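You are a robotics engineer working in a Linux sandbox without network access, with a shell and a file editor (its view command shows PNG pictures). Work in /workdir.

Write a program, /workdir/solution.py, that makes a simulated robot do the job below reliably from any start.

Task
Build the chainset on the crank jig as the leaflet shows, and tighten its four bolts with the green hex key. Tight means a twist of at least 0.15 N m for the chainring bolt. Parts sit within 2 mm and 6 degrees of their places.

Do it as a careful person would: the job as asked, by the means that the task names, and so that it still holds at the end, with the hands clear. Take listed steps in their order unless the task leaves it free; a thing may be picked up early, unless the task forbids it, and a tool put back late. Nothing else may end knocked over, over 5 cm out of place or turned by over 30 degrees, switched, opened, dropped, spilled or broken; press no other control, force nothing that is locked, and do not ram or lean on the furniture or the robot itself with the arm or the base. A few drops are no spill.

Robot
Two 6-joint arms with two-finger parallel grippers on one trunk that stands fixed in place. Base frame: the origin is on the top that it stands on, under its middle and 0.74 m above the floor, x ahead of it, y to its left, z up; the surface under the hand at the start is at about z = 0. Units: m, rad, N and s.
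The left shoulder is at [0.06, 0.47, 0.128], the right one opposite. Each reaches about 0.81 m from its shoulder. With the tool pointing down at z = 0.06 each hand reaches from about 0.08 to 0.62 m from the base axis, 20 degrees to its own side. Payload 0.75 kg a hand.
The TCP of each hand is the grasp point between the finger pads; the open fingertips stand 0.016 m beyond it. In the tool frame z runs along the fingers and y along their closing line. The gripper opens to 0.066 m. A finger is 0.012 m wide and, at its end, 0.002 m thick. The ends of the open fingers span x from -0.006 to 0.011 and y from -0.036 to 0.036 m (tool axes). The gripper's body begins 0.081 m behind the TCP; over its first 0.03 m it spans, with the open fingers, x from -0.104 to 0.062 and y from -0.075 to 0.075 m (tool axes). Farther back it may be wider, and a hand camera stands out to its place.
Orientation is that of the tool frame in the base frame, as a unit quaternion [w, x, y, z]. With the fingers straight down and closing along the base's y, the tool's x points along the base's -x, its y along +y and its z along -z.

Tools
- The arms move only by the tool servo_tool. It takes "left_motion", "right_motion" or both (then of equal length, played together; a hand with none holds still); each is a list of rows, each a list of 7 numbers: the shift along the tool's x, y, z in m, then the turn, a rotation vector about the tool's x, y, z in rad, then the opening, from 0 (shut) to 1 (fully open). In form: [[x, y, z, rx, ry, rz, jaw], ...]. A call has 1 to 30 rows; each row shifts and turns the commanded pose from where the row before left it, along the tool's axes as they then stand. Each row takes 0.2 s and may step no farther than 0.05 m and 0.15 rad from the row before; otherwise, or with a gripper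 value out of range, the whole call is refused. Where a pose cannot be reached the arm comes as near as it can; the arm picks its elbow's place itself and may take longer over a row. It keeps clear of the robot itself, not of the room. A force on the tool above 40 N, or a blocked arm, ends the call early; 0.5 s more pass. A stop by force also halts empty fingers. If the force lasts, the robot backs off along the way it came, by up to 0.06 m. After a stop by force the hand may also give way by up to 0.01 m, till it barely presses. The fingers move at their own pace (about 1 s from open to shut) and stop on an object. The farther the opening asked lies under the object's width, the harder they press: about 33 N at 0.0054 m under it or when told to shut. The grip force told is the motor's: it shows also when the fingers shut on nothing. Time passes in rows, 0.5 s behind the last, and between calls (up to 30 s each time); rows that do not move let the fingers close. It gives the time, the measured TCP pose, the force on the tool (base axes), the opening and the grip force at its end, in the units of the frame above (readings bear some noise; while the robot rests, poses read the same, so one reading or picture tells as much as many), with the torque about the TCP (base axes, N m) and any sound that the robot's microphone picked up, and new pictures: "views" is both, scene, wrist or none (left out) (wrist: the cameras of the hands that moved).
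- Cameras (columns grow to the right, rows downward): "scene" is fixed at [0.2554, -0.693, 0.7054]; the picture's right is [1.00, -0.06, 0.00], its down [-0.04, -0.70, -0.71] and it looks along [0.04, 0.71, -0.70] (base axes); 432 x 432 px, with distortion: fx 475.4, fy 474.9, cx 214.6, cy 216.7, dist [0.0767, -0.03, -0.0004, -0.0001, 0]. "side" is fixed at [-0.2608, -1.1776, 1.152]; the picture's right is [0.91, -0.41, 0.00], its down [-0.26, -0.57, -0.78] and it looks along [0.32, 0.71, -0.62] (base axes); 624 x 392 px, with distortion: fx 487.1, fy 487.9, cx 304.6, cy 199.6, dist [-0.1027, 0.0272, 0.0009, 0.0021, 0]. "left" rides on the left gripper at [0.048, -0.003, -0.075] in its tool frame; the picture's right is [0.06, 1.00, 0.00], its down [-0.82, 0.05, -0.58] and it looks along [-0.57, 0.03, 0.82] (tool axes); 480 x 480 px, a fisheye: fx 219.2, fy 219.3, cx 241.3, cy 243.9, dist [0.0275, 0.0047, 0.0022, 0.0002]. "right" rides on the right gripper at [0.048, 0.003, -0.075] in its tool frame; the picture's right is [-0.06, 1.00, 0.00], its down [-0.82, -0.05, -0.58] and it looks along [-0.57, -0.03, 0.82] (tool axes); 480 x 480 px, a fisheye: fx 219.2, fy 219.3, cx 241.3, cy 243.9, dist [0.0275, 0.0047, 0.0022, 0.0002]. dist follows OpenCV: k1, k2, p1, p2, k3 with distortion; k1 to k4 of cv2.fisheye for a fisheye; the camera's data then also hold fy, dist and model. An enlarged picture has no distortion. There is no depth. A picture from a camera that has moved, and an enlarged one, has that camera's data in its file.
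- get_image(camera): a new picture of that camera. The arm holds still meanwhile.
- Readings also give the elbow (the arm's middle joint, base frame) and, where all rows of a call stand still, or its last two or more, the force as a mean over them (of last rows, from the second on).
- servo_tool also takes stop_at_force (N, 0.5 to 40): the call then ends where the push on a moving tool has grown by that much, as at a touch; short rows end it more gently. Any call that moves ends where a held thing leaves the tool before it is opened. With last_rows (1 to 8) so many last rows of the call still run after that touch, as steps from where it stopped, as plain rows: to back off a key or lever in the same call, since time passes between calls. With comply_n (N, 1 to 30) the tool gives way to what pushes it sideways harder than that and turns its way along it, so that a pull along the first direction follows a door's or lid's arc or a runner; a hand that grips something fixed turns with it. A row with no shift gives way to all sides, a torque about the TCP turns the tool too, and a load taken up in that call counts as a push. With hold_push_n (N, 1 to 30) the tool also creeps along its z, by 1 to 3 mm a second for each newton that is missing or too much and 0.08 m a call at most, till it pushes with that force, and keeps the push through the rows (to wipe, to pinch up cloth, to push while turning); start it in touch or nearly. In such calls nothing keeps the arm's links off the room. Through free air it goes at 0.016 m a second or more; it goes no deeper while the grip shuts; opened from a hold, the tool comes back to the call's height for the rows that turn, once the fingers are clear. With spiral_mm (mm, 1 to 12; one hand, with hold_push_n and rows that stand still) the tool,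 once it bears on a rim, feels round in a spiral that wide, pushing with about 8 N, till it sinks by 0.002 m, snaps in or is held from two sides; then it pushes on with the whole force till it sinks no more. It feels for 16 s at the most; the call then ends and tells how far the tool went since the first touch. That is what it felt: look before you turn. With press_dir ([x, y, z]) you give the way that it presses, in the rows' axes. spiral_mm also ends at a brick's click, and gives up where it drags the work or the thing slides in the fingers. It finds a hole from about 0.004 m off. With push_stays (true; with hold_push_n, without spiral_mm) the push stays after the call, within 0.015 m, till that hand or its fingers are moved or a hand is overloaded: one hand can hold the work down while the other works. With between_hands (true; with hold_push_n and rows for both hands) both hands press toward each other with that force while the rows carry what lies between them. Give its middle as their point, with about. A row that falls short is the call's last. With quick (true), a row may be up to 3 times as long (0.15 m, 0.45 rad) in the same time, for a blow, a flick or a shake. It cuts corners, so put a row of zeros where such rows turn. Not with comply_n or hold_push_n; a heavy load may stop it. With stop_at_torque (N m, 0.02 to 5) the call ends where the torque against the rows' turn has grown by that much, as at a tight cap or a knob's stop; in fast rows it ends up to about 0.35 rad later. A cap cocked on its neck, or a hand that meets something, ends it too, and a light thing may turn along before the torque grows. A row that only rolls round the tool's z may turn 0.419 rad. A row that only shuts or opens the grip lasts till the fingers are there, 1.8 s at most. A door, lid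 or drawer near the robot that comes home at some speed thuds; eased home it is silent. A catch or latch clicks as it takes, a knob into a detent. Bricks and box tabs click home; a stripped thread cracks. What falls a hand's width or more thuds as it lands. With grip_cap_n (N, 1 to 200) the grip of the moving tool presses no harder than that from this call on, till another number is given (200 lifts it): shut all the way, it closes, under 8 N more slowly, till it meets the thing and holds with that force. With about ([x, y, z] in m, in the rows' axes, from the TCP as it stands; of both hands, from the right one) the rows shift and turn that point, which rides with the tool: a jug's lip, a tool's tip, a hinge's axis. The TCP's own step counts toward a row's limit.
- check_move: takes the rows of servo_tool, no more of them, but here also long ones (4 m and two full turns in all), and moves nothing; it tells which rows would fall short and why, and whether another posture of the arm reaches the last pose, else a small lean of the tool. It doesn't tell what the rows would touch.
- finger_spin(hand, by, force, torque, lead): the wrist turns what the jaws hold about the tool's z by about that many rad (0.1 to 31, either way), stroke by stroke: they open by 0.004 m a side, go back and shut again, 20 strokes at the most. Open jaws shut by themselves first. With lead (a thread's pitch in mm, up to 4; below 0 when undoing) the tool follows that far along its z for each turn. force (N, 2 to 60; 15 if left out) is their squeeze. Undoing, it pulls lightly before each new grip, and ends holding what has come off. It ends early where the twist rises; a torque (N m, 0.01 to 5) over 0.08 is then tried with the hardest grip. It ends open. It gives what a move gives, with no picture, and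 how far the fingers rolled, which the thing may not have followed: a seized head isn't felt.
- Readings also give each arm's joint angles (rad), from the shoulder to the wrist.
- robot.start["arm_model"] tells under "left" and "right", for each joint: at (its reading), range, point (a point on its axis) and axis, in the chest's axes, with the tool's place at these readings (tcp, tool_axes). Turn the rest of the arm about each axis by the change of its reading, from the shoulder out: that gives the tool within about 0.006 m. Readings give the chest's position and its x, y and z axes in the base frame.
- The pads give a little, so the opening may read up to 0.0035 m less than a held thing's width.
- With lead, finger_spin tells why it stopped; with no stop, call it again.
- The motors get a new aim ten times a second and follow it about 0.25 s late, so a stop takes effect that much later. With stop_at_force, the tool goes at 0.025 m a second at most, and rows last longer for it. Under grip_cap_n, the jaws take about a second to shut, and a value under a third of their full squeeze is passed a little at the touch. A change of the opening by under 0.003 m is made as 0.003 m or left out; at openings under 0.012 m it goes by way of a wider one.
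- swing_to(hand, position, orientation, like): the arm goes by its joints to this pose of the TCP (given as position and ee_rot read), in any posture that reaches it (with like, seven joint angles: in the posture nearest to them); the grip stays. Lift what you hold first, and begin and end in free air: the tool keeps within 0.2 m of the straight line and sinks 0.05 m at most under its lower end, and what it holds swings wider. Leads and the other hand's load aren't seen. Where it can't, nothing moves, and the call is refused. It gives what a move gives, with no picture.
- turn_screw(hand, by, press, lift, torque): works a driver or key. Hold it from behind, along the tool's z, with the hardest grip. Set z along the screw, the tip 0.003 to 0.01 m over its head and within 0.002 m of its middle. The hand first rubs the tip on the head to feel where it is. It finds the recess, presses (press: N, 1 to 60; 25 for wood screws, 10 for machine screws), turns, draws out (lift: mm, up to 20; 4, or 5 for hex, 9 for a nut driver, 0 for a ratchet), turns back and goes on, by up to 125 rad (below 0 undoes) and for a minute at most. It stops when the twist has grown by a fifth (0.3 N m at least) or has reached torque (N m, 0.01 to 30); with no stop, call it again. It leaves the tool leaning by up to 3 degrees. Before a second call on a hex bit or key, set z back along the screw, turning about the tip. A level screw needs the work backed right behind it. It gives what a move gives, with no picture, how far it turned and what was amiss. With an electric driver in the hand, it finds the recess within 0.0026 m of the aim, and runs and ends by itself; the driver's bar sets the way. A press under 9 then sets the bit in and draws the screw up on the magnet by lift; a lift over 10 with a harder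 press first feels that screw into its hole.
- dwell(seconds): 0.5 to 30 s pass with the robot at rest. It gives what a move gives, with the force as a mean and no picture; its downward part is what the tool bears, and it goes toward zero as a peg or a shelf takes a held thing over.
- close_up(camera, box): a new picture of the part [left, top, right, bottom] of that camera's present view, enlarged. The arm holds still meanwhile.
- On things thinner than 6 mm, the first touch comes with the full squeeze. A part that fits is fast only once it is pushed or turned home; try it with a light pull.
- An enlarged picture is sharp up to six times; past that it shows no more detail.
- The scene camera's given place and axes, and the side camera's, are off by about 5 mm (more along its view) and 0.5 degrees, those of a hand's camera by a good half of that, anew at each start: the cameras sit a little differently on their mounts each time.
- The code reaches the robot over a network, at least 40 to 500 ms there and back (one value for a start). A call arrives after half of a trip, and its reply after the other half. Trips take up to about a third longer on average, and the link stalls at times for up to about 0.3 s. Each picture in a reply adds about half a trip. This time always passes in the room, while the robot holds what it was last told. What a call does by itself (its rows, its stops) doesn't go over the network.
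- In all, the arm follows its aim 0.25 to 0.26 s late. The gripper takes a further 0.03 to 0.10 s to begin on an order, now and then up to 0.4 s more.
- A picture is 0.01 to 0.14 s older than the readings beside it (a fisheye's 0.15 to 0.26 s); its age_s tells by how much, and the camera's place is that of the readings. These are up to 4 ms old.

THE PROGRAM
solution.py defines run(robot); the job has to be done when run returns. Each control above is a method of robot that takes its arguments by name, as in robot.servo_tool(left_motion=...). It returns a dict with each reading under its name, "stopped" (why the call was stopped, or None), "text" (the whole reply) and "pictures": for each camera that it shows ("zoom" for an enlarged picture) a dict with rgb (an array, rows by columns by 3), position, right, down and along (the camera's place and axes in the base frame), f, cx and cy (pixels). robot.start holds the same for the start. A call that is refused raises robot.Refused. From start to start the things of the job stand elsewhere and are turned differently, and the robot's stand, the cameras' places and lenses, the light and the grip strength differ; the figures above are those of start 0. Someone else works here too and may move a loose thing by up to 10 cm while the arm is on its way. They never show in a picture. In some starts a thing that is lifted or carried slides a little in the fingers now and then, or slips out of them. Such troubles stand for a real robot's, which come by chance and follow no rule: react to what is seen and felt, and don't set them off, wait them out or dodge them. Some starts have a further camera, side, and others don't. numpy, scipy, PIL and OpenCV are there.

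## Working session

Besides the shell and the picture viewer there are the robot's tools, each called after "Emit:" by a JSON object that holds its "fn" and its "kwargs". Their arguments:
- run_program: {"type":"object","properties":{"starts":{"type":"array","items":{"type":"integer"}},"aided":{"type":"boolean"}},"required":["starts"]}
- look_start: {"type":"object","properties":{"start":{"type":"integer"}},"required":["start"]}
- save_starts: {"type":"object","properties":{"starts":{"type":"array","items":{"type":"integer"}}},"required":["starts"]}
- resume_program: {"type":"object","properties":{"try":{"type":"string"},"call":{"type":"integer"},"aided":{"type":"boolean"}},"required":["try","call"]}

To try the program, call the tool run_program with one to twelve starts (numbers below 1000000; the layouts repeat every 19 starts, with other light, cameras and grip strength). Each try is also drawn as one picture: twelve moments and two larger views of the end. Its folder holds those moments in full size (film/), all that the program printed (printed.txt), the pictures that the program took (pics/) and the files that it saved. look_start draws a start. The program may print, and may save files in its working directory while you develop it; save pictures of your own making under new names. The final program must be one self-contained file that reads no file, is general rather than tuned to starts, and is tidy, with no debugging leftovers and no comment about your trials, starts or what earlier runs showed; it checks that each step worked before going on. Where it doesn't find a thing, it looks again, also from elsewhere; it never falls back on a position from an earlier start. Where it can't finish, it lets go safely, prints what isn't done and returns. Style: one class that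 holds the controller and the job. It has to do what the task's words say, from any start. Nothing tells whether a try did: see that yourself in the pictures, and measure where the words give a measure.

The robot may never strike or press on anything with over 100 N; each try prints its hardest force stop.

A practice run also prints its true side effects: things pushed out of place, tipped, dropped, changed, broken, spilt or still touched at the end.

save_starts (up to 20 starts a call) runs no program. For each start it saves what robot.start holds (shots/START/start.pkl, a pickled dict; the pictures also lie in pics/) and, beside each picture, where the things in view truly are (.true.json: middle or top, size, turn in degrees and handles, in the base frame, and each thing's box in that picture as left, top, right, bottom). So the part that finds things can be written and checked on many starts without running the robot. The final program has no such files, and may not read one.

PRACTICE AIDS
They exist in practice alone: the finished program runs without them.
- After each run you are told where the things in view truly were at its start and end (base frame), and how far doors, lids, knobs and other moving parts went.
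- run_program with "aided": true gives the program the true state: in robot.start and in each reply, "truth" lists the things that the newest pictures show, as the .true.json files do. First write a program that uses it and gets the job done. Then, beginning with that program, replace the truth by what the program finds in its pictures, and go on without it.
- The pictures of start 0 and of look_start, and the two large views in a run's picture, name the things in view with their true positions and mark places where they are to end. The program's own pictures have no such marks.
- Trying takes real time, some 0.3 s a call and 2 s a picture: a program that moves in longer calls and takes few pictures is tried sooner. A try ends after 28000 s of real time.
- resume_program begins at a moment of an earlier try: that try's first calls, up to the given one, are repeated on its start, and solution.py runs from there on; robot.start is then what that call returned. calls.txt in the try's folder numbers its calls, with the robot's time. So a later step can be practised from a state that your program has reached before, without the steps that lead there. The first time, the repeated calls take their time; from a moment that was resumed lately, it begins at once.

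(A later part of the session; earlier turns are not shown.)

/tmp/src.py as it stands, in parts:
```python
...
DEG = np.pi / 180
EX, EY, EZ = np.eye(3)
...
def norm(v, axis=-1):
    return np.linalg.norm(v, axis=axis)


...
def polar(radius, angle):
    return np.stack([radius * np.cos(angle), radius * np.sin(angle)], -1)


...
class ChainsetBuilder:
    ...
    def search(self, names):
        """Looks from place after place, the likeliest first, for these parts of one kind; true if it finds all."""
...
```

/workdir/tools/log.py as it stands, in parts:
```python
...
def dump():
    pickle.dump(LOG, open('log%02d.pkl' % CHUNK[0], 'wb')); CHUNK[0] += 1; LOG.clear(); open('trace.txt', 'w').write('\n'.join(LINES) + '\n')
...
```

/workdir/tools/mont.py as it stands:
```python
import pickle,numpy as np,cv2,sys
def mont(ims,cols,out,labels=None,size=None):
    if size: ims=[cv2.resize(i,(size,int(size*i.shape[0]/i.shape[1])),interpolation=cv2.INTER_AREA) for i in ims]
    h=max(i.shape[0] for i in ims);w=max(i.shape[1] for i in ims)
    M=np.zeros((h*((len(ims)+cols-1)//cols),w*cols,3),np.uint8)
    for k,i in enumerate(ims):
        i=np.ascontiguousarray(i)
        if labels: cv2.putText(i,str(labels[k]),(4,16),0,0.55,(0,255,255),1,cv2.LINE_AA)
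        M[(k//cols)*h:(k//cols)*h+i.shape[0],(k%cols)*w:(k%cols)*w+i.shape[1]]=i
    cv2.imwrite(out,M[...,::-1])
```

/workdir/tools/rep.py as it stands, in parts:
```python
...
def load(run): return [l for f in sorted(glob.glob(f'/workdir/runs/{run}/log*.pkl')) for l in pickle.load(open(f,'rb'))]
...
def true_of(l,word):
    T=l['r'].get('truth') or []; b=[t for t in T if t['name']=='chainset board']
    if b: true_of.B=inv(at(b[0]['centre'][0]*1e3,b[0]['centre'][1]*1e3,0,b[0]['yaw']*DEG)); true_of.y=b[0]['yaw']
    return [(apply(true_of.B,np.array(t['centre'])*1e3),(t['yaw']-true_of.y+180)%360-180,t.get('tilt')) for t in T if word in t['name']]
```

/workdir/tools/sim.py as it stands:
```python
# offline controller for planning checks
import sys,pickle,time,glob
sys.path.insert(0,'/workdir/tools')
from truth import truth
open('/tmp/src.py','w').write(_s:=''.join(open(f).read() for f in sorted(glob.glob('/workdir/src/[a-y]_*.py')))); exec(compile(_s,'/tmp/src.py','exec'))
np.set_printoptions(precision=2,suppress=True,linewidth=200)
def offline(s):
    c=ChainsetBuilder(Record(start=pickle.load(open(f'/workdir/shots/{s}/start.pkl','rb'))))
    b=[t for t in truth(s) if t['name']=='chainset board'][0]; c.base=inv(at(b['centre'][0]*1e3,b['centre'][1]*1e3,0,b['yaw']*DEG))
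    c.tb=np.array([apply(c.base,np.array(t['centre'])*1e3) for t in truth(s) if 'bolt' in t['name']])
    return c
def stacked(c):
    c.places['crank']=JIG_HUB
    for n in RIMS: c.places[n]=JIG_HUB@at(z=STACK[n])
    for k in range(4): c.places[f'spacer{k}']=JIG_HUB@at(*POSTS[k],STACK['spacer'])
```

View /workdir/pics/sheet.png

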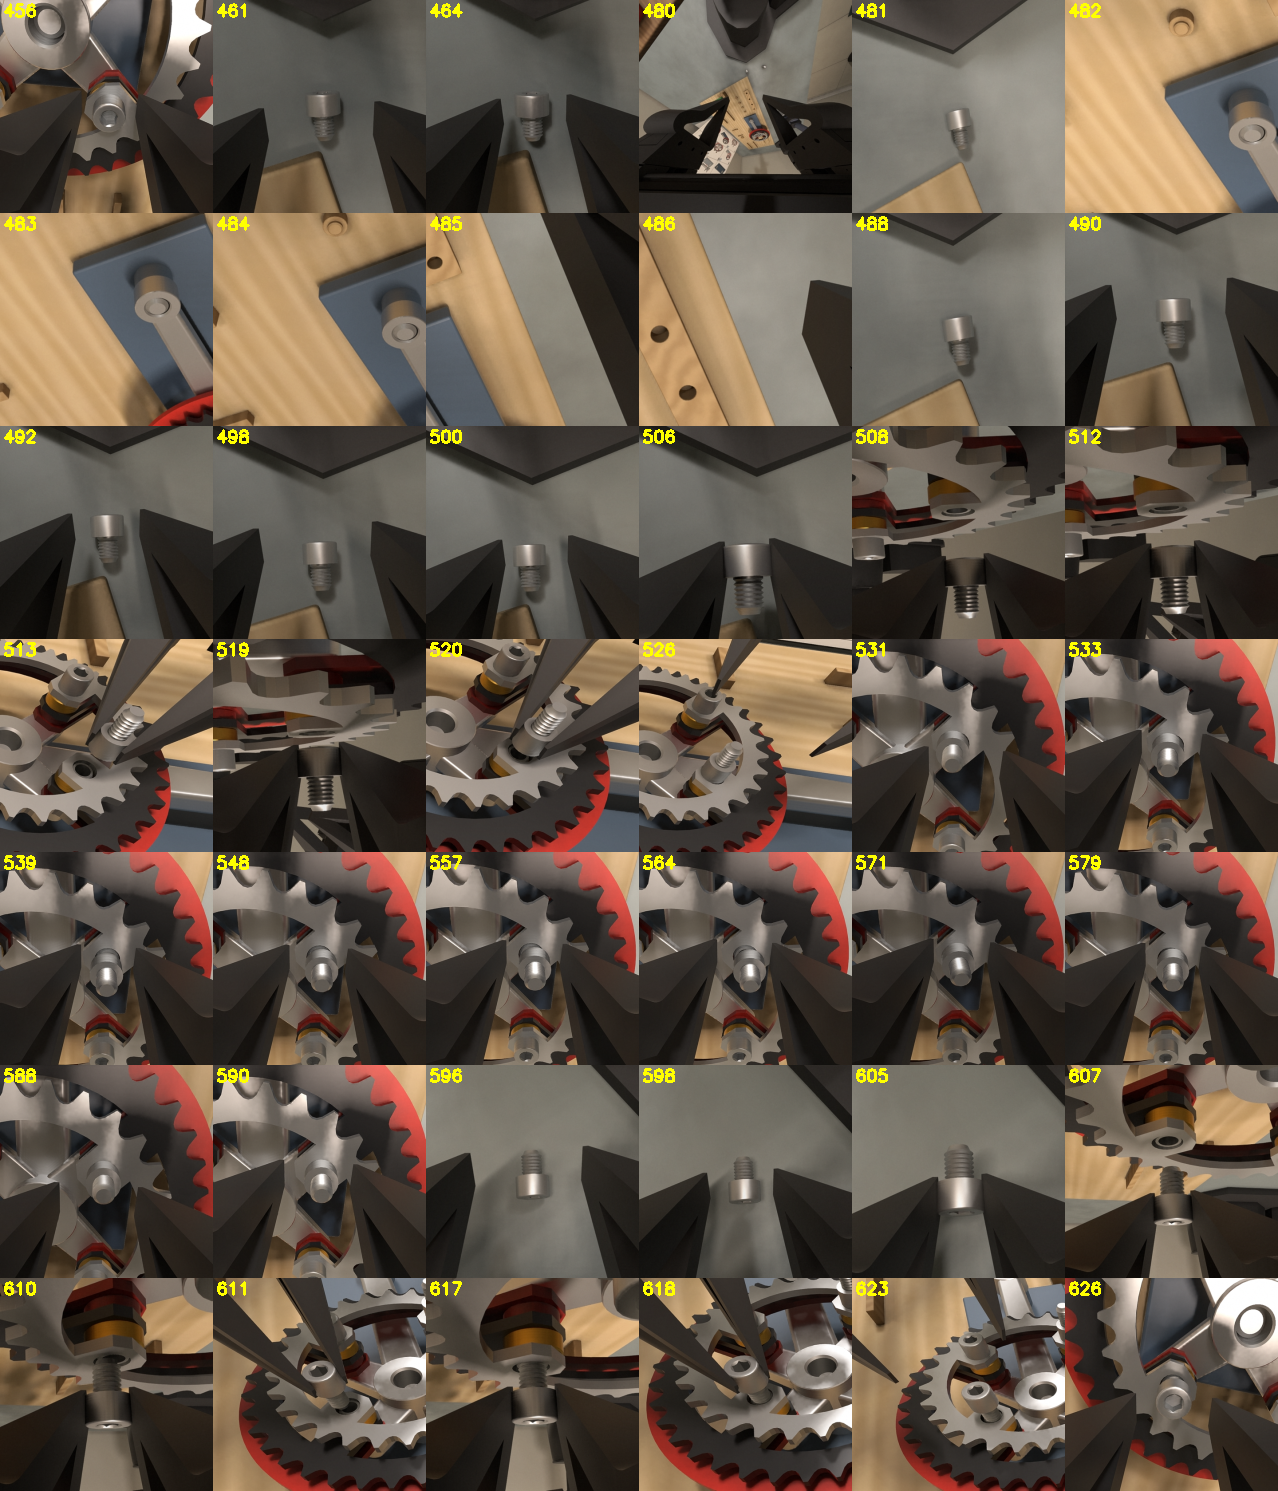

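```bash
cd /workdir && cat tools/log.py tools/rep.py tools/idstat.py tools/exp_all.py; ls runs | tr '\n' ' '; du -sh runs
```

```text
# ---- development logging (not part of the final program)
import pickle, time, traceback, sys, os
np.set_printoptions(precision=2, suppress=True, linewidth=200)
LOG, CALLS, LINES, OWNER, DEPTH, CHUNK, CLOCK = [], [0], [], [], [0], [0], [0.0]
D6 = np.repeat([1, 1 / DEG], 3)
def state_of(c, skip):
    state = {k: v for k, v in vars(c).items() if k not in skip}; keep = [(a.lens.rgb, a.lens.slopes) for a in c.arms.values()]
    for a in c.arms.values(): a.lens.rgb = a.lens.slopes = None
    out = pickle.dumps((CALLS[0], state))
    for a, k in zip(c.arms.values(), keep): a.lens.rgb, a.lens.slopes = k
    return out
_note = ChainsetBuilder.note
def note(self, r): OWNER[:] = [self]; return _note(self, r)
ChainsetBuilder.note = note
def short(x):
    if isinstance(x, (float, np.floating)): return '%.2f' % x
    if isinstance(x, np.ndarray) and x.shape == (4, 4):
        return '<%.1f %.1f %.1f y%.0f t%.1f>' % (*x[:3, 3], bearing(x[:, 0] if abs(x[2, 2]) > .7 else x[:, 2]) / DEG, np.arccos(np.clip(x[2, 2], -1, 1)) / DEG)
    if isinstance(x, Record):
        if hasattr(x, 'side'): return x.side
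        if hasattr(x, 'rgb'): return 'pic%d' % x.n
        if hasattr(x, 'number'): return 'pick(%s %s cost %.2f w%.0f gap%.1f tool%s)' % (x.arm.side, x.name, x.cost, x.width, x.gap, short(x.tool))
        if hasattr(x, 'seat'): return 'place(%.2f %s drop %s)' % (x.cost, short(x.seat), x.drop)
    if isinstance(x, dict): return '{}'
    if isinstance(x, np.ndarray) and x.size > 12: return 'arr'
    if isinstance(x, (list, tuple)): return '(' + ' '.join(short(v) for v in x[:(6 if len(x) <= 6 and not (x and isinstance(x[0], tuple)) else 1)]) + (' ..%d' % len(x) if len(x) > 6 else '') + ')'
    return str(x)
def say(*a):
    LINES.append(f'[{CALLS[0]} {CLOCK[0]:.0f}s] ' + ' ' * DEPTH[0] + ' '.join(short(x) for x in a))
def callers(n=4):
    f = sys._getframe(2); out = []
    while f and len(out) < n:
        if f.f_code.co_name not in ('<listcomp>', '<genexpr>', 'call', 'wrapped'): out.append(f.f_code.co_name)
        f = f.f_back
    return '<'.join(out)
class Spy:
    def __init__(s, robot): s.robot = robot; s.start = robot.start; s.Refused = robot.Refused; s.last = robot.start
    def __getattr__(s, name):
        def call(**kw):
            r = getattr(s.robot, name)(**kw); CALLS[0] += 1
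            e = dict(kind=name, n=CALLS[0], by=callers(6), kw={k: v for k, v in kw.items() if 'motion' not in k}, r={k: v for k, v in r.items() if k != 'pictures'})
            for k, p in (r.get('pictures') or {}).items():
                if OWNER: e['state'] = state_of(OWNER[0], ('robot', 'sightings'))
                p['n'] = CALLS[0]
                e['pic'] = {**p, 'rgb': cv2.imencode('.jpg', np.asarray(p['rgb'])[..., ::-1], [1, 96, cv2.IMWRITE_JPEG_SAMPLING_FACTOR, cv2.IMWRITE_JPEG_SAMPLING_FACTOR_444])[1]}
            if 'left_position' in r: s.last = r
            CLOCK[0] = r.get('clock', CLOCK[0])
            if r.get('stopped'): say('HALT', name, r['stopped'], e['by'])
            LOG.append(e)
            if len(LOG) > 600: dump()
            return r
        return call
_view_of, _match = view_of, match
def view_of(p):
    v = _view_of(p); v.n = p.get('n', 0); return v
def match(view, pieces, screens, pivot, prior, *a, **k):
    m = _match(view, pieces, screens, pivot, prior, *a, **k)
    slim = lambda ps: [(p.name, p.pose, getattr(p.shape, 'opening', None)) for p in ps]
    LOG.append(dict(kind='match', n=view.n, by=callers(), pieces=slim(pieces), screens=slim(screens), pivot=pivot, prior=prior, m=vars(m)))
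    say('~match', view.n, callers(1), pieces[0].name if len(pieces) == 1 else len(pieces), 'score', float(m.score), 'n', m.count, m.step * D6)
    return m
_shade = finger_shade
def finger_shade(opening, *a):
    p = _shade(opening, *a); p.shape.opening = opening; return p
def traced(name, after=None):
    f = getattr(ChainsetBuilder, name)
    def wrapped(self, *a, **k):
        n0, t0 = CALLS[0], time.process_time()
        if after is None: say('>' + name, *a, *k.values())
        DEPTH[0] += 1
        try: out = f(self, *a, **k)
        except RuntimeError as e:
            if not hasattr(e, 'told'): e.told = 1; say('MISHAP', e, 'in', name)
            raise
        finally: DEPTH[0] -= 1
        if after is None and out is not None: say('=' + name, out)
        elif after is True: say(name, *a, *k.values(), '->', out, '(cpu %.1f)' % (time.process_time() - t0))
        elif after: after(self, out, CALLS[0] - n0, *a, **k)
        return out
    setattr(ChainsetBuilder, name, wrapped)
for n in 'search take approach thread fit_on lay_down let_go recover hand_over start_bolt tighten clear_away'.split(): traced(n)
for n in 'plan identify measure check_seat check_load check_height hover find_board travel'.split(): traced(n, True)
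traced('stand_by', lambda s, out, n, arm, p: say('stand_by', arm, arm.watching, s.camera(arm)[:3, 3] - p))
traced('measure_grip', lambda s, out, n, arm, w, v: say('grip', w.side, arm.held, six_of(arm.grip) * D6))
traced('twist', lambda s, out, n, arm, by, *a: say('twist', by, 'torque', arm.torque, 'roll', arm.joints[5], s.tool(arm)))
traced('settle', lambda s, out, n, arm, goal, point, *a, **k: say('settle', arm.side, out, n, apply(s.tool(arm), point) - apply(goal, point)))
traced('sink', lambda s, out, n, arm, goal, *a, **k: say('sink', arm.side, n, (s.tool(arm) - goal)[:3, 3], 'F', s.robot.last[arm.side + '_contact_force']))
traced('set_jaw', lambda s, out, n, arm, o: say('jaw', arm.side, o, '->', arm.opening, 'F', s.robot.last[arm.side + '_grip_force']))
_steer = ChainsetBuilder.steer
def steer(self, arm, path, rest=1, free=True, **k):
    q0, d0 = arm.joints, np.zeros(6)
    _steer(self, arm, path, rest, free, **k)
    LOG.append(dict(kind='steer', n=CALLS[0], side=arm.side, by=callers(1), q0=q0, goal=path[-1], q=arm.joints, aim=backward(arm.side, arm.command), droop=d0, lag=arm.lag, free=free, held=arm.held, len=len(path)))
ChainsetBuilder.steer = steer
def checkpoint(c, tag):
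    open(f'ck_{CALLS[0]:04d}.pkl', 'wb').write(state_of(c, ('robot',))); say('CHECKPOINT', tag)
_persist = ChainsetBuilder.persist
def persist(self, step, *args):
    self.step_no = getattr(self, 'step_no', -1) + 1
    checkpoint(self, '%d %s' % (self.step_no, ([s[0] for s in self.steps()] + ['end'] * 9)[self.step_no])); return _persist(self, step, *args)
ChainsetBuilder.persist = persist
def restore(robot, pattern):
    import glob
    off = lambda state: max(np.abs(a.joints - read_joints(robot.start, h)).max() for h, a in state['arms'].items())
    f, (n, state) = min([(f, pickle.load(open(f, 'rb'))) for f in glob.glob(pattern)], key=lambda t: off(t[1][1]))
    c = ChainsetBuilder.__new__(ChainsetBuilder); vars(c).update(state); c.robot = robot; CALLS[0] = n; say('RESTORED', f, 1e3 * off(state))
    c.note(robot.start); return c
def carry_on(c, count=99):
    first = c.step_no; c.step_no -= 1
    try:
        for s in c.steps()[first:first + count]: c.persist(*s[1:])
    finally: c.persist(c.stand_clear)
def dump():
    pickle.dump(LOG, open('log%02d.pkl' % CHUNK[0], 'wb')); CHUNK[0] += 1; LOG.clear(); open('trace.txt', 'w').write('\n'.join(LINES) + '\n')
def run(robot):
    t0 = time.time()
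    try: body(Spy(robot))
    except Exception: traceback.print_exc(limit=-3); LINES.append(traceback.format_exc())
    dump(); print('real %.0f cpu %.0f mishaps %d' % (time.time() - t0, time.process_time(), sum('MISHAP' in l for l in LINES)))
# replays controller states stored beside the pictures of a run
exec(open('/workdir/tools/sim.py').read())
from mont import mont
def load(run): return [l for f in sorted(glob.glob(f'/workdir/runs/{run}/log*.pkl')) for l in pickle.load(open(f,'rb'))]
def pic_view(l): return view_of({**l['pic'],'rgb':np.ascontiguousarray(cv2.imdecode(l['pic']['rgb'],1)[...,::-1])})
def state(l):
    c=ChainsetBuilder.__new__(ChainsetBuilder); vars(c).update(pickle.loads(l['state'])[1]); c.sightings=[]; return c,c.arms[l['kw']['camera']]
def bolts_of(s):
    T=truth(s%19); b=[t for t in T if t['name']=='chainset board'][0]; B=inv(at(b['centre'][0]*1e3,b['centre'][1]*1e3,0,b['yaw']*DEG))
    return [(apply(B,np.array(t['centre'])*1e3),t['yaw']-b['yaw'],t['tilt']) for t in T if 'bolt' in t['name']]
def overlay(view,pieces,screens=[],scale=2,color=(0,255,0),im=None):
    s=seen_edges(view,pieces,screens)
    if im is None: im=cv2.resize(view.rgb,None,fx=scale,fy=scale,interpolation=cv2.INTER_CUBIC)
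    for u in (project(view,s[:,:3])+.5)*scale-.5: cv2.circle(im,tuple(np.rint(u*16).astype(int)),int(10*scale//2+4),color,-1,cv2.LINE_AA,4)
    return im
def sheet(ims,c,name='ov'):
    ims=list(ims)
    while len(ims)%c: ims.append(np.zeros_like(ims[0]))
    cv2.imwrite(f'/workdir/pics/{name}.png',np.vstack([np.hstack(ims[i:i+c]) for i in range(0,len(ims),c)])[...,::-1])
def label(im,t,s=.45):
    im=np.ascontiguousarray(im); cv2.putText(im,t,(3,14),0,s,(0,0,0),3,cv2.LINE_AA); cv2.putText(im,t,(3,14),0,s,(255,255,0),1,cv2.LINE_AA); return im
def true_of(l,word):
    T=l['r'].get('truth') or []; b=[t for t in T if t['name']=='chainset board']
    if b: true_of.B=inv(at(b[0]['centre'][0]*1e3,b[0]['centre'][1]*1e3,0,b[0]['yaw']*DEG)); true_of.y=b[0]['yaw']
    return [(apply(true_of.B,np.array(t['centre'])*1e3),(t['yaw']-true_of.y+180)%360-180,t.get('tilt')) for t in T if word in t['name']]
exec(open('/workdir/tools/rep.py').read())
import re
rows=[]
for d in sorted(sum((glob.glob(f'/workdir/runs/{r}_start*') for r in sys.argv[1:]),[])):
    run=d.split('/')[-1]; L=load(run); pics={}
    for l in L:
        if l['kind']=='close_up':
            try: pics[l['n']]=(l['by'].split('<')[1],true_of(l,'bolt'))
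            except AttributeError: pass
    for line in open(d+'/trace.txt'):
        m=re.search(r'identify \w+ pic(\d+) bolt\d .*-> \(<(\S+) (\S+) (\S+) y(\S+) t(\S+)> (\S+)\)',line)
        if m and int(m[1]) in pics:
            x,y,z,yaw,t,s=map(float,m.groups()[1:]); mid=np.array([x,y,z])+11*np.array([np.sin(t*DEG)*np.cos(yaw*DEG),np.sin(t*DEG)*np.sin(yaw*DEG),np.cos(t*DEG)])
            by,T=pics[int(m[1])]; e=min([norm(mid-p) for p,_,_ in T]+[99])
            rows.append((run,int(m[1]),by,e,s,mid))
pickle.dump(rows,open('/tmp/idstat.pkl','wb'))
for by in ('suspects','search','look_at'):
    t=[r[4] for r in rows if r[2]==by and r[3]<5]; f=[r[4] for r in rows if r[2]==by and r[3]>=5]
    print(by,'true',len(t),np.percentile(t,[0,2,5,10,25,50]),'false',len(f),np.percentile(f or [0],[50,75,90,95,98,100]))
print('low true:',[(r[0][1:3]+'/'+r[0][9:],r[1],r[2][:3],r[4]) for r in rows if r[3]<5 and r[4]<.42])
print('high false:',[(r[0][1:3]+'/'+r[0][9:],r[1],r[2][:3],r[4],r[5].round().tolist()) for r in rows if r[3]>=5 and r[4]>.35])
def body(robot):
    ChainsetBuilder(robot).build()
002_start1 003_start0 004_start0 005_start0 006_start2 006_start3 007_start0 007_start1 007_start10 007_start11 007_start4 007_start9 008_start0 008_start4 009_start0 009_start1 009_start2 009_start3 010_start0 010_start1 010_start3 010_start5 011_start0 012_start0 013_start0 014_start0 015_start0 016_start0 017_start0 018_start0 019_start0 020_start0 021_start20 021_start21 021_start23 021_start24 021_start26 021_start29 021_start32 021_start35 022_start0 022_start1 022_start2 022_start3 022_start4 022_start6 023_start17 023_start5 023_start7 023_start8 024_start16 024_start5 024_start8 025_start12 025_start16 025_start17 025_start5 025_start7 025_start8 026_start0 026_start1 026_start10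 026_start11 026_start13 026_start14 026_start16 026_start2 026_start3 026_start4 026_start6 026_start9 027_start10 027_start14 027_start4 028_start14 029_start10 029_start14 029_start15 029_start18 029_start19 029_start22 029_start25 029_start27 029_start28 029_start3 029_start33 029_start4 030_start10 030_start14 030_start3 030_start4 031_start10 031_start14 031_start22 031_start39 031_start4 031_start40 031_start43 031_start45 031_start49 031_start50 031_start51 031_start55 032_start10 032_start14 032_start43 032_start49 032_start50 032_start51 032_start55 032_start58 032_start59 032_start60 032_start63 032_start66 033_start0 033_start1 033_start10 033_start11 033_start2 033_start3 033_start4 033_start5 033_start6 033_start7 033_start8 033_start9 034_start0 034_start1 034_start11 034_start2 034_start4 034_start5 034_start6 034_start8 035_start100 035_start101 035_start102 035_start103 035_start104 035_start105 035_start106 035_start107 035_start108 035_start109 035_start110 035_start111 11G	runs
```

```bash
cd /workdir && cat > tools/idset.py <<'E'
# collects every bolt identify call of the logged runs (state + picture + truth) into small files
exec(open('/workdir/tools/rep.py').read())
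import re,os
os.makedirs('/workdir/ids',exist_ok=True)
for d in sorted(sum((glob.glob(f'/workdir/runs/{r}_start*') for r in sys.argv[1:]),[])):
    run=d.split('/')[-1]; L=load(run); pics={}; rows=[]
    for l in L:
        if l['kind']=='close_up':
            try: pics[l['n']]=(l,true_of(l,'bolt'))
            except AttributeError: pass
    for line in open(d+'/trace.txt'):
        m=re.search(r'identify \w+ pic(\d+) (bolt\d) \[(.*?)\] (\S+) -> \((?:<(\S+) (\S+) (\S+) y(\S+) t(\S+)>|None) (\S+)\)',line)
        if m and int(m[1]) in pics:
            l,T=pics[int(m[1])]; point=np.array(m[3].split(),float)
            got=None if m[5] is None else list(map(float,m.groups()[4:]))
            rows.append(dict(run=run,n=int(m[1]),by=l['by'].split('<')[1],name=m[2],point=point,span=float(m[4]),got=got,T=T,l={k:l[k] for k in ('pic','state','kw')},raw=[t for t in l['r']['truth'] if 'bolt' in t['name']]))
    pickle.dump(rows,open(f'/workdir/ids/{run}.pkl','wb')); print(run,len(rows),end='; ')
E
export OMP_NUM_THREADS=1; time python3 tools/idset.py 029 031 032 033 034; du -sh ids; python3 - <<'E'
import pickle,numpy as np
R=pickle.load(open('/workdir/ids/032_start43.pkl','rb'))
print(R[0]['raw'][:2])
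for r in R:
    if r['by']!='suspects':
        t=min(r['T'],key=lambda t:np.linalg.norm(t[0]-r['point']))
        print(r['n'],r['by'],r['got'],t[0].round(1),t[1:], r['span'])
E
```

```text
029_start10 147; 029_start14 54; 029_start15 33; 029_start18 36; 029_start19 38; 029_start22 33; 029_start25 30; 029_start27 36; 029_start28 36; 029_start3 33; 029_start33 99; 029_start4 41; 031_start10 64; 031_start14 32; 031_start22 33; 031_start39 33; 031_start4 30; 031_start40 52; 031_start43 20; 031_start45 36; 031_start49 35; 031_start50 27; 031_start51 40; 031_start55 78; 032_start10 39; 032_start14 39; 032_start43 36; 032_start49 36; 032_start50 38; 032_start51 54; 032_start55 33; 032_start58 30; 032_start59 24; 032_start60 33; 032_start63 45; 032_start66 36; 033_start0 25; 033_start1 22; 033_start10 28; 033_start11 27; 033_start2 10; 033_start3 22; 033_start4 16; 033_start5 25; 033_start6 22; 033_start7 21; 033_start8 22; 033_start9 19; 034_start0 25; 034_start1 23; 034_start11 28; 034_start2 10; 034_start4 16; 034_start5 30; 034_start6 22; 034_start8 22; 178M	ids
[{'name': 'chainring bolt', 'centre': [0.252, 0.153, 0.018], 'size': [0.013, 0.013, 0.018], 'yaw': 175.0, 'tilt': 90, 'foot_top_z': [0.01, 0.026]}, {'name': 'chainring bolt', 'centre': [0.279, -0.199, 0.018], 'size': [0.013, 0.013, 0.018], 'yaw': 22.0, 'tilt': 90, 'foot_top_z': [0.01, 0.026]}]
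29 search [310.6, -35.8, 18.2, 149.0, 88.6, 0.51] [302.8 -30.7  18. ] (59.0, 90) 12.0
31 search [318.3, -146.9, 18.6, 60.0, 89.2, 0.56] [ 323.3 -138.4   18. ] (151.0, 90) 12.0
33 search [253.2, -13.7, 18.2, -153.0, 87.8, 0.5] [245.5 -17.7  18. ] (117.0, 90) 12.0
52 search [-94.5, -74.5, 18.4, 179.0, 89.4, 0.51] [-102.8  -75.2   18. ] (-90.0, 90) 12.0
54 look_at [-94.4, -76.0, 19.0, 179.0, 89.9, 0.51] [-102.8  -75.2   18. ] (-90.0, 90) 7.5
56 look_at [-94.6, -76.3, 18.8, 179.0, 90.2, 0.48] [-102.8  -75.2   18. ] (-90.0, 90) 1.75
71 look_at [-109.5, 23.0, 18.9, 40.0, 89.0, 0.6] [-102.8   28.1   18. ] (133.0, 89) 12.5
266 look_at [310.5, -35.9, 18.6, 149.0, 90.2, 0.54] [302.8 -30.7  18. ] (59.0, 90) 7.5
268 look_at [310.6, -35.7, 18.7, 150.0, 90.0, 0.53] [302.8 -30.7  18. ] (59.0, 90) 1.75
347 look_at [318.2, -147.0, 18.6, 60.0, 89.1, 0.53] [ 323.3 -138.4   18. ] (151.0, 90) 7.5
349 look_at [318.1, -146.9, 18.3, 60.0, 88.9, 0.53] [ 323.3 -138.4   18. ] (151.0, 90) 1.75
364 look_at [64.2, -5.7, 17.3, 119.0, 89.7, 0.5] [61.1  1.3 18. ] (-148.0, 89) 12.5
367 look_at [66.3, -6.2, 18.5, 119.0, 89.1, 0.48] [61.1  1.3 18. ] (-148.0, 89) 7.5
369 look_at [66.4, -6.5, 18.6, 119.0, 89.2, 0.46] [61.1  1.3 18. ] (-148.0, 89) 1.75
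452 look_at [253.3, -14.3, 19.7, -154.0, 89.1, 0.43] [245.5 -17.7  18. ] (117.0, 90) 7.5
454 look_at [251.9, -14.4, 16.7, -153.0, 77.2, 0.43] [245.5 -17.7  18. ] (117.0, 90) 1.75
529 look_at [-108.0, 23.4, 18.8, 40.0, 88.7, 0.59] [-102.8   28.1   18. ] (133.0, 89) 7.5
531 look_at [-107.8, 23.3, 18.8, 40.0, 88.9, 0.46] [-102.8   28.1   18. ] (133.0, 89) 1.75
real	0m8.915s
user	0m6.752s
sys	0m1.038s
```

```bash
cd /workdir && cat > tools/idlab.py <<'E'
exec(open('/workdir/tools/rep.py').read())
import collections
def axis_of(g): return np.array([np.sin(g[4]*DEG)*np.cos(g[3]*DEG),np.sin(g[4]*DEG)*np.sin(g[3]*DEG),np.cos(g[4]*DEG)])
def all_rows():
    R=[r for f in sorted(glob.glob('/workdir/ids/0*.pkl')) for r in pickle.load(open(f,'rb'))]
    votes=collections.defaultdict(float)
    for r in R:
        r['t']=None
        if r['T']:
            t=min(r['T'],key=lambda t:norm(t[0]-r['point']))
            if norm((t[0]-r['point'])[:2])<r['span']+8 and t[0][2]<40:
                r['t']=t; r['key']=(int(r['run'].split('start')[1])%19,*np.round(t[0]/4),round(t[1]/10))
                if r['got']:
                    a=axis_of(r['got']); line=np.r_[polar(1,(t[1]+90)*DEG),0]
                    if norm(r['got'][:3]+9*a-t[0])<5 and abs(a@line)>.9: votes[r['key']]+=np.sign(a@line)*r['got'][5]**4
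    for r in R:
        if r['t']:
            t=r['t']; r['axis']=np.r_[polar(1,(t[1]+90)*DEG),0]*np.sign(votes[r['key']]) if abs(t[2]-90)<25 else -EZ
    return R
def verdict(r,centre,a):
    e=norm(centre-r['t'][0]); d=np.arccos(np.clip(a@r['axis'],-1,1))/DEG
    return 'ok' if e<4 and d<8 else 'tilt' if e<5 and d<28 else 'wrong'
E
cat > /tmp/a.py <<'E'
exec(open('/workdir/tools/idlab.py').read())
R=all_rows(); C=collections.Counter()
for r in R:
    if r['t']:
        v=verdict(r,r['got'][:3]+9*axis_of(r['got']),axis_of(r['got'])) if r['got'] else 'none'
        C[r['by'],v]+=1
        if v!='ok' and r['by']!='suspects': print(r['run'],r['n'],r['by'],v,r['got'],r['t'][0].round(),r['t'][1:],r['axis'].round(2))
print(sorted(C.items())); print(collections.Counter(r['t'][2] for r in R if r['t']))
E
python3 /tmp/a.py | cut -c1-170
```

```text
029_start10 61 search wrong [373.6, -163.9, 7.5, -15.0, 89.3, 0.49] [ 383. -167.    7.] (165.0, 90) [-0. -0.  0.]
029_start19 348 look_at tilt [196.2, -87.2, 14.8, -107.0, 71.5, 0.4] [194. -95.  18.] (165.0, 90) [-0.26 -0.97  0.  ]
029_start22 362 look_at wrong [7.3, 55.2, 14.7, -0.0, 70.1, 0.49] [16. 55. 18.] (-141.0, 71) [ 0. -0.  0.]
029_start22 365 look_at wrong [8.9, 53.5, 15.4, -0.0, 70.8, 0.52] [16. 55. 18.] (-141.0, 71) [ 0. -0.  0.]
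029_start22 367 look_at wrong [9.0, 53.5, 15.2, 0.0, 70.6, 0.52] [16. 55. 18.] (-141.0, 71) [ 0. -0.  0.]
029_start25 31 search wrong [381.7, -32.3, 5.9, 73.0, 88.6, 0.52] [385. -24.   7.] (-107.0, 90) [ 0. -0.  0.]
029_start25 375 look_at wrong [381.6, -32.5, 6.6, 73.0, 90.0, 0.56] [385. -24.   7.] (-107.0, 90) [ 0. -0.  0.]
029_start25 377 look_at wrong [381.2, -32.6, 6.4, 72.0, 89.8, 0.54] [385. -24.   7.] (-107.0, 90) [ 0. -0.  0.]
029_start27 31 search wrong [219.4, -176.3, 6.9, 147.0, 88.7, 0.5] [ 213. -171.    7.] (-33.0, 90) [0. 0. 0.]
029_start27 41 search wrong [383.5, -26.8, 7.7, -103.0, 89.5, 0.45] [382. -35.   7.] (77.0, 90) [-0.  0.  0.]
029_start27 478 look_at wrong [386.0, -21.0, 7.2, -102.0, 91.6, 0.42] [380. -32.   7.] (77.0, 90) [-0.  0.  0.]
029_start27 480 look_at wrong [382.3, -20.3, 6.8, -102.0, 89.8, 0.43] [380. -32.   7.] (77.0, 90) [-0.  0.  0.]
029_start28 52 search wrong [-34.9, -175.8, 5.0, 163.0, 88.4, 0.58] [ -42. -174.    7.] (-17.0, 90) [0. 0. 0.]
029_start28 265 look_at tilt [291.7, -179.3, 3.7, -168.0, 75.9, 0.37] [ 286. -180.    6.] (-77.0, 90) [-0.97 -0.22 -0.  ]
029_start28 539 look_at wrong [-34.5, -176.9, 6.8, 164.0, 88.2, 0.55] [ -42. -174.    7.] (-17.0, 90) [0. 0. 0.]
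029_start28 541 look_at wrong [-34.3, -177.4, 7.1, 164.0, 89.3, 0.5] [ -42. -174.    7.] (-17.0, 90) [0. 0. 0.]
029_start3 447 look_at tilt [327.9, 66.7, 19.2, 44.0, 91.1, 0.51] [338.  72.  18.] (136.0, 89) [ 0.69  0.72 -0.  ]
029_start33 321 search wrong [116.9, 39.6, 16.0, 112.0, 70.7, 0.6] [114.  47.  18.] (-107.0, 71) [ 0. -0.  0.]
029_start33 323 look_at wrong [116.5, 39.5, 15.0, 110.0, 69.6, 0.51] [114.  47.  18.] (-107.0, 71) [ 0. -0.  0.]
029_start33 325 look_at wrong [116.9, 39.9, 15.1, 113.0, 69.8, 0.48] [114.  47.  18.] (-107.0, 71) [ 0. -0.  0.]
029_start4 29 search wrong [395.6, -40.7, 9.9, -138.0, 89.5, 0.49] [388. -44.   7.] (43.0, 90) [-0.  0.  0.]
029_start4 61 search wrong [377.1, 2.9, 6.7, -22.0, 89.3, 0.44] [385.   3.   7.] (158.0, 90) [-0. -0.  0.]
029_start4 263 look_at wrong [395.2, -40.5, 6.8, -138.0, 89.8, 0.63] [388. -44.   7.] (43.0, 90) [-0.  0.  0.]
029_start4 265 look_at wrong [394.7, -40.8, 6.4, -138.0, 89.6, 0.57] [388. -44.   7.] (43.0, 90) [-0.  0.  0.]
029_start4 551 look_at wrong [376.6, 3.0, 7.3, -21.0, 91.6, 0.47] [385.   3.   7.] (158.0, 90) [-0. -0.  0.]
029_start4 553 look_at wrong [376.8, 3.5, 6.7, -22.0, 90.4, 0.51] [385.   3.   7.] (158.0, 90) [-0. -0.  0.]
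031_start10 545 search wrong [376.5, -170.4, 9.4, -15.0, 88.8, 0.48] [ 383. -180.    7.] (164.0, 90) [-0. -0.  0.]
031_start10 547 look_at wrong [375.1, -168.4, 10.6, -15.0, 88.9, 0.5] [ 383. -180.    7.] (164.0, 90) [-0. -0.  0.]
031_start10 549 look_at wrong [402.1, -175.2, 6.7, 164.0, 90.5, 0.48] [ 383. -180.    7.] (164.0, 90) [-0. -0.  0.]
031_start10 554 look_at wrong [373.8, -168.2, 4.9, -17.0, 97.0, 0.41] [ 383. -180.    7.] (164.0, 90) [-0. -0.  0.]
031_start10 559 look_at wrong [401.8, -177.3, 8.8, 164.0, 91.4, 0.5] [ 383. -180.    7.] (164.0, 90) [-0. -0.  0.]
031_start10 564 look_at wrong [374.1, -168.9, 3.8, -14.0, 93.3, 0.39] [ 383. -180.    7.] (164.0, 90) [-0. -0.  0.]
031_start14 64 look_at wrong [151.1, -4.4, 14.8, 140.0, 69.1, 0.54] [145.   1.  18.] (-1.0, 71) [0. 0. 0.]
031_start14 271 look_at wrong [151.4, -4.7, 15.5, 140.0, 70.3, 0.57] [145.   0.  18.] (-1.0, 71) [0. 0. 0.]
031_start14 273 look_at wrong [151.6, -4.9, 14.9, 140.0, 70.2, 0.49] [145.   0.  18.] (-1.0, 71) [0. 0. 0.]
031_start4 29 search wrong [395.5, -40.6, 9.4, -138.0, 89.6, 0.5] [388. -44.   7.] (43.0, 90) [-0.  0.  0.]
031_start4 44 search wrong [377.6, 3.2, 7.0, -23.0, 89.1, 0.45] [385.   3.   7.] (158.0, 90) [-0. -0.  0.]
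031_start4 280 look_at wrong [395.2, -40.4, 6.6, -138.0, 89.6, 0.64] [388. -44.   7.] (43.0, 90) [-0.  0.  0.]
031_start4 282 look_at wrong [395.2, -40.5, 6.7, -138.0, 89.7, 0.59] [388. -44.   7.] (43.0, 90) [-0.  0.  0.]
031_start4 597 look_at wrong [376.4, 3.0, 7.1, -21.0, 91.7, 0.49] [385.   3.   7.] (158.0, 90) [-0. -0.  0.]
031_start4 599 look_at wrong [376.7, 3.4, 7.2, -22.0, 90.9, 0.54] [385.   3.   7.] (158.0, 90) [-0. -0.  0.]
031_start40 29 search tilt [263.5, -185.9, 2.8, 160.0, 71.4, 0.59] [ 257. -181.    6.] (-92.0, 71) [-1.    0.03 -0.  ]
031_start40 236 look_at tilt [263.2, -186.6, 2.3, 159.0, 69.9, 0.54] [ 257. -181.    6.] (-92.0, 71) [-1.    0.03 -0.  ]
031_start40 238 look_at tilt [263.5, -186.5, 2.7, 160.0, 70.2, 0.46] [ 257. -181.    6.] (-92.0, 71) [-1.    0.03 -0.  ]
031_start40 417 look_at tilt [154.4, -174.4, 6.5, -143.0, 89.0, 0.39] [ 146. -184.    6.] (-56.0, 89) [-0.83 -0.56 -0.  ]
031_start40 419 look_at tilt [154.2, -174.2, 6.0, -143.0, 89.2, 0.33] [ 146. -184.    6.] (-56.0, 89) [-0.83 -0.56 -0.  ]
031_start40 513 look_at wrong [323.8, -107.7, 19.2, -19.0, 88.8, 0.6] [ 333. -119.   18.] (-111.0, 89) [ 0. -0.  0.]
031_start40 518 look_at wrong [323.9, -107.7, 18.4, -19.0, 89.3, 0.59] [ 333. -119.   18.] (-111.0, 89) [ 0. -0.  0.]
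031_start40 520 look_at wrong [323.9, -108.8, 18.4, -19.0, 89.7, 0.55] [ 333. -119.   18.] (-111.0, 89) [ 0. -0.  0.]
031_start40 540 look_at wrong [139.3, -8.8, 14.8, 79.0, 71.7, 0.5] [142.  -2.  18.] (-61.0, 71) [0. 0. 0.]
031_start40 543 look_at wrong [139.3, -2.5, 16.6, 79.0, 70.0, 0.54] [142.  -2.  18.] (-61.0, 71) [0. 0. 0.]
031_start40 545 look_at wrong [139.7, -3.0, 16.5, 79.0, 69.8, 0.51] [142.  -2.  18.] (-61.0, 71) [0. 0. 0.]
031_start43 239 look_at tilt [310.5, -40.0, 19.0, 149.0, 91.0, 0.54] [303. -31.  18.] (59.0, 90) [-0.86  0.52  0.  ]
031_start43 241 look_at tilt [310.1, -39.3, 19.2, 150.0, 90.1, 0.53] [303. -31.  18.] (59.0, 90) [-0.86  0.52  0.  ]
031_start45 73 look_at tilt [137.9, -4.9, 15.5, 77.0, 74.0, 0.44] [140.   1.  18.] (172.0, 89) [ 0.14  0.99 -0.  ]
031_start45 469 look_at tilt [139.1, -5.5, 15.1, 81.0, 74.8, 0.46] [139.   1.  18.] (170.0, 90) [ 0.17  0.98 -0.  ]
031_start50 431 look_at wrong [138.5, -7.8, 15.5, 79.0, 70.4, 0.48] [140.   1.  18.] (-61.0, 71) [0. 0. 0.]
031_start50 434 look_at wrong [139.4, -8.1, 14.3, 78.0, 70.9, 0.52] [140.   1.  18.] (-61.0, 71) [0. 0. 0.]
031_start50 436 look_at wrong [139.6, -8.1, 14.4, 79.0, 69.9, 0.5] [140.   1.  18.] (-61.0, 71) [0. 0. 0.]
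031_start55 327 look_at wrong [79.1, -199.9, 7.6, -93.0, 90.2, 0.5] [  81. -219.    6.] (177.0, 90) [-0.05 -1.    0.  ]
031_start55 332 look_at wrong [79.0, -200.0, 8.0, -93.0, 90.6, 0.52] [  81. -219.    6.] (177.0, 90) [-0.05 -1.    0.  ]
031_start55 334 look_at wrong [79.4, -200.0, 6.8, -93.0, 90.4, 0.48] [  81. -219.    6.] (177.0, 90) [-0.05 -1.    0.  ]
031_start55 562 look_at wrong [-32.7, 62.2, 17.1, -2.0, 89.8, 0.55] [-23.  57.  18.] (89.0, 90) [ 1.   -0.02 -0.  ]
031_start55 679 look_at wrong [7.8, 48.6, 13.4, 23.0, 69.4, 0.72] [18. 46. 18.] (129.0, 71) [-0. -0.  0.]
031_start55 681 look_at wrong [8.4, 48.5, 14.4, 23.0, 69.9, 0.6] [18. 46. 18.] (129.0, 71) [-0. -0.  0.]
031_start55 683 look_at wrong [7.4, 49.0, 13.7, 22.0, 69.5, 0.56] [18. 46. 18.] (129.0, 71) [-0. -0.  0.]
031_start55 818 look_at wrong [260.7, -30.1, 20.8, 27.0, 88.6, 0.53] [273. -33.  18.] (-66.0, 89) [0. 0. 0.]
031_start55 820 look_at wrong [260.7, -30.7, 20.9, 27.0, 88.7, 0.52] [273. -33.  18.] (-66.0, 89) [0. 0. 0.]
031_start55 835 look_at wrong [147.5, 21.1, 20.7, 141.0, 89.5, 0.56] [145.  22.  18.] (48.0, 89) [-0.  0.  0.]
031_start55 837 look_at wrong [146.0, 22.2, 20.7, 140.0, 89.4, 0.47] [145.  22.  18.] (48.0, 89) [-0.  0.  0.]
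031_start55 954 search wrong [396.4, -167.0, 7.9, 147.0, 90.7, 0.4] [ 386. -166.    7.] (-32.0, 90) [0. 0. 0.]
031_start55 964 search wrong [393.6, -157.8, 9.8, 148.0, 88.6, 0.54] [ 386. -166.    7.] (-32.0, 90) [0. 0. 0.]
031_start55 966 look_at wrong [394.8, -159.8, 9.2, 147.0, 91.4, 0.53] [ 386. -166.    7.] (-32.0, 90) [0. 0. 0.]
031_start55 1052 look_at tilt [138.9, -7.1, 20.9, 100.0, 88.2, 0.52] [137.  -2.  18.] (-170.0, 90) [-0.17  0.98 -0.  ]
031_start55 1054 look_at tilt [139.1, -7.2, 19.9, 99.0, 87.0, 0.51] [137.  -2.  18.] (-170.0, 90) [-0.17  0.98 -0.  ]
031_start55 1056 look_at tilt [139.0, -7.0, 20.9, 100.0, 87.5, 0.52] [137.  -2.  18.] (-170.0, 90) [-0.17  0.98 -0.  ]
032_start10 61 search wrong [374.1, -164.3, 7.3, -14.0, 89.0, 0.49] [ 383. -167.    7.] (165.0, 90) [-0. -0.  0.]
032_start10 547 look_at wrong [374.2, -163.3, 6.8, -14.0, 89.4, 0.53] [ 383. -167.    7.] (165.0, 90) [-0. -0.  0.]
032_start10 549 look_at wrong [374.1, -163.1, 6.8, -14.0, 89.5, 0.48] [ 383. -167.    7.] (165.0, 90) [-0. -0.  0.]
032_start43 454 look_at tilt [251.9, -14.4, 16.7, -153.0, 77.2, 0.43] [245. -18.  18.] (117.0, 90) [-0.89 -0.45  0.  ]
032_start50 279 look_at tilt [331.9, -141.5, 16.0, -150.0, 77.5, 0.42] [ 327. -146.   18.] (117.0, 89) [-0.89 -0.45  0.  ]
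032_start55 41 search wrong [391.8, -161.2, 5.7, 147.0, 88.9, 0.47] [ 382. -161.    7.] (-32.0, 90) [0. 0. 0.]
032_start55 456 look_at wrong [389.7, -164.0, 7.1, 148.0, 89.0, 0.48] [ 382. -161.    7.] (-32.0, 90) [0. 0. 0.]
032_start55 458 look_at wrong [389.8, -163.9, 6.7, 148.0, 89.0, 0.49] [ 382. -161.    7.] (-32.0, 90) [0. 0. 0.]
032_start59 29 search tilt [263.9, -186.0, 3.3, 160.0, 72.7, 0.55] [ 257. -181.    6.] (-92.0, 71) [-1.    0.03 -0.  ]
032_start59 230 look_at tilt [263.4, -186.3, 3.4, 160.0, 69.7, 0.47] [ 257. -181.    6.] (-92.0, 71) [-1.    0.03 -0.  ]
032_start59 232 look_at tilt [262.9, -186.4, 3.4, 160.0, 70.8, 0.4] [ 257. -181.    6.] (-92.0, 71) [-1.    0.03 -0.  ]
032_start63 31 search wrong [381.5, -32.3, 5.5, 73.0, 88.0, 0.49] [385. -23.   7.] (-107.0, 90) [ 0. -0.  0.]
032_start66 50 search wrong [-34.4, -176.1, 6.6, 163.0, 87.9, 0.57] [ -42. -174.    7.] (-17.0, 90) [0. 0. 0.]
032_start66 259 look_at tilt [292.9, -181.5, 6.6, -167.0, 89.4, 0.43] [ 286. -180.    6.] (-77.0, 90) [-0.97 -0.22 -0.  ]
032_start66 261 look_at wrong [292.3, -181.6, 5.7, -167.0, 76.8, 0.39] [ 286. -180.    6.] (-77.0, 90) [-0.97 -0.22 -0.  ]
032_start66 408 look_at wrong [-34.0, -176.8, 6.2, 163.0, 89.5, 0.55] [ -42. -174.    7.] (-17.0, 90) [0. 0. 0.]
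032_start66 410 look_at wrong [-33.6, -177.1, 6.3, 164.0, 89.2, 0.54] [ -42. -174.    7.] (-17.0, 90) [0. 0. 0.]
032_start66 526 look_at wrong [-153.6, 29.5, 13.6, -1.0, 70.6, 0.54] [-144.   29.   18.] (140.0, 71) [-0. -0.  0.]
032_start66 529 look_at wrong [-153.1, 30.3, 13.8, -2.0, 71.2, 0.46] [-144.   29.   18.] (140.0, 71) [-0. -0.  0.]
032_start66 531 look_at wrong [-152.7, 29.5, 12.6, -2.0, 71.0, 0.41] [-144.   29.   18.] (140.0, 71) [-0. -0.  0.]
033_start10 61 search wrong [374.2, -164.2, 7.3, -15.0, 89.2, 0.5] [ 383. -167.    7.] (165.0, 90) [-0. -0.  0.]
033_start2 29 search tilt [263.8, -186.0, 3.1, 160.0, 72.9, 0.54] [ 257. -181.    6.] (-92.0, 71) [-1.    0.03 -0.  ]
033_start4 29 search wrong [395.7, -40.8, 9.8, -138.0, 89.4, 0.47] [388. -44.   7.] (43.0, 90) [-0.  0.  0.]
033_start4 43 search wrong [377.9, 3.2, 6.6, -23.0, 88.1, 0.44] [385.   3.   7.] (158.0, 90) [-0. -0.  0.]
033_start6 31 search wrong [381.7, -32.4, 5.6, 73.0, 88.7, 0.5] [385. -23.   7.] (-107.0, 90) [ 0. -0.  0.]
033_start7 41 search tilt [391.5, -20.3, 6.0, -167.0, 87.6, 0.47] [382. -26.   6.] (-75.0, 89) [-0.97 -0.26 -0.  ]
033_start7 68 look_at tilt [138.8, -4.4, 15.4, 79.0, 76.1, 0.39] [140.   2.  18.] (172.0, 89) [ 0.14  0.99 -0.  ]
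033_start8 31 search wrong [379.7, -26.0, 3.3, -100.0, 88.6, 0.45] [382. -35.   7.] (77.0, 90) [-0.  0.  0.]
033_start8 33 search wrong [219.1, -175.4, 4.6, 147.0, 89.1, 0.53] [ 213. -171.    7.] (-33.0, 90) [0. 0. 0.]
033_start9 49 search wrong [-34.6, -175.0, 5.2, 164.0, 88.3, 0.55] [ -42. -174.    7.] (-17.0, 90) [0. 0. 0.]
034_start2 29 search tilt [263.8, -186.0, 3.4, 160.0, 72.9, 0.54] [ 257. -181.    6.] (-92.0, 71) [-1.    0.03 -0.  ]
034_start4 29 search wrong [375.2, -59.7, 9.9, 43.0, 89.3, 0.48] [388. -44.   7.] (43.0, 90) [-0.  0.  0.]
034_start4 44 search wrong [378.4, 4.6, 6.4, -24.0, 89.4, 0.43] [385.   3.   7.] (158.0, 90) [-0. -0.  0.]
034_start6 31 search wrong [381.6, -32.4, 5.6, 73.0, 88.8, 0.49] [385. -23.   7.] (-107.0, 90) [ 0. -0.  0.]
034_start8 31 search wrong [379.6, -26.0, 3.9, -100.0, 88.7, 0.45] [382. -35.   7.] (77.0, 90) [-0.  0.  0.]
034_start8 33 search wrong [219.1, -175.5, 4.8, 147.0, 89.3, 0.53] [ 213. -171.    7.] (-33.0, 90) [0. 0. 0.]
[(('look_at', 'ok'), 350), (('look_at', 'tilt'), 20), (('look_at', 'wrong'), 58), (('search', 'ok'), 190), (('search', 'tilt'), 5), (('search', 'wrong'), 29), (('suspects
Counter({90: 561, 89: 290, 71: 34})
```

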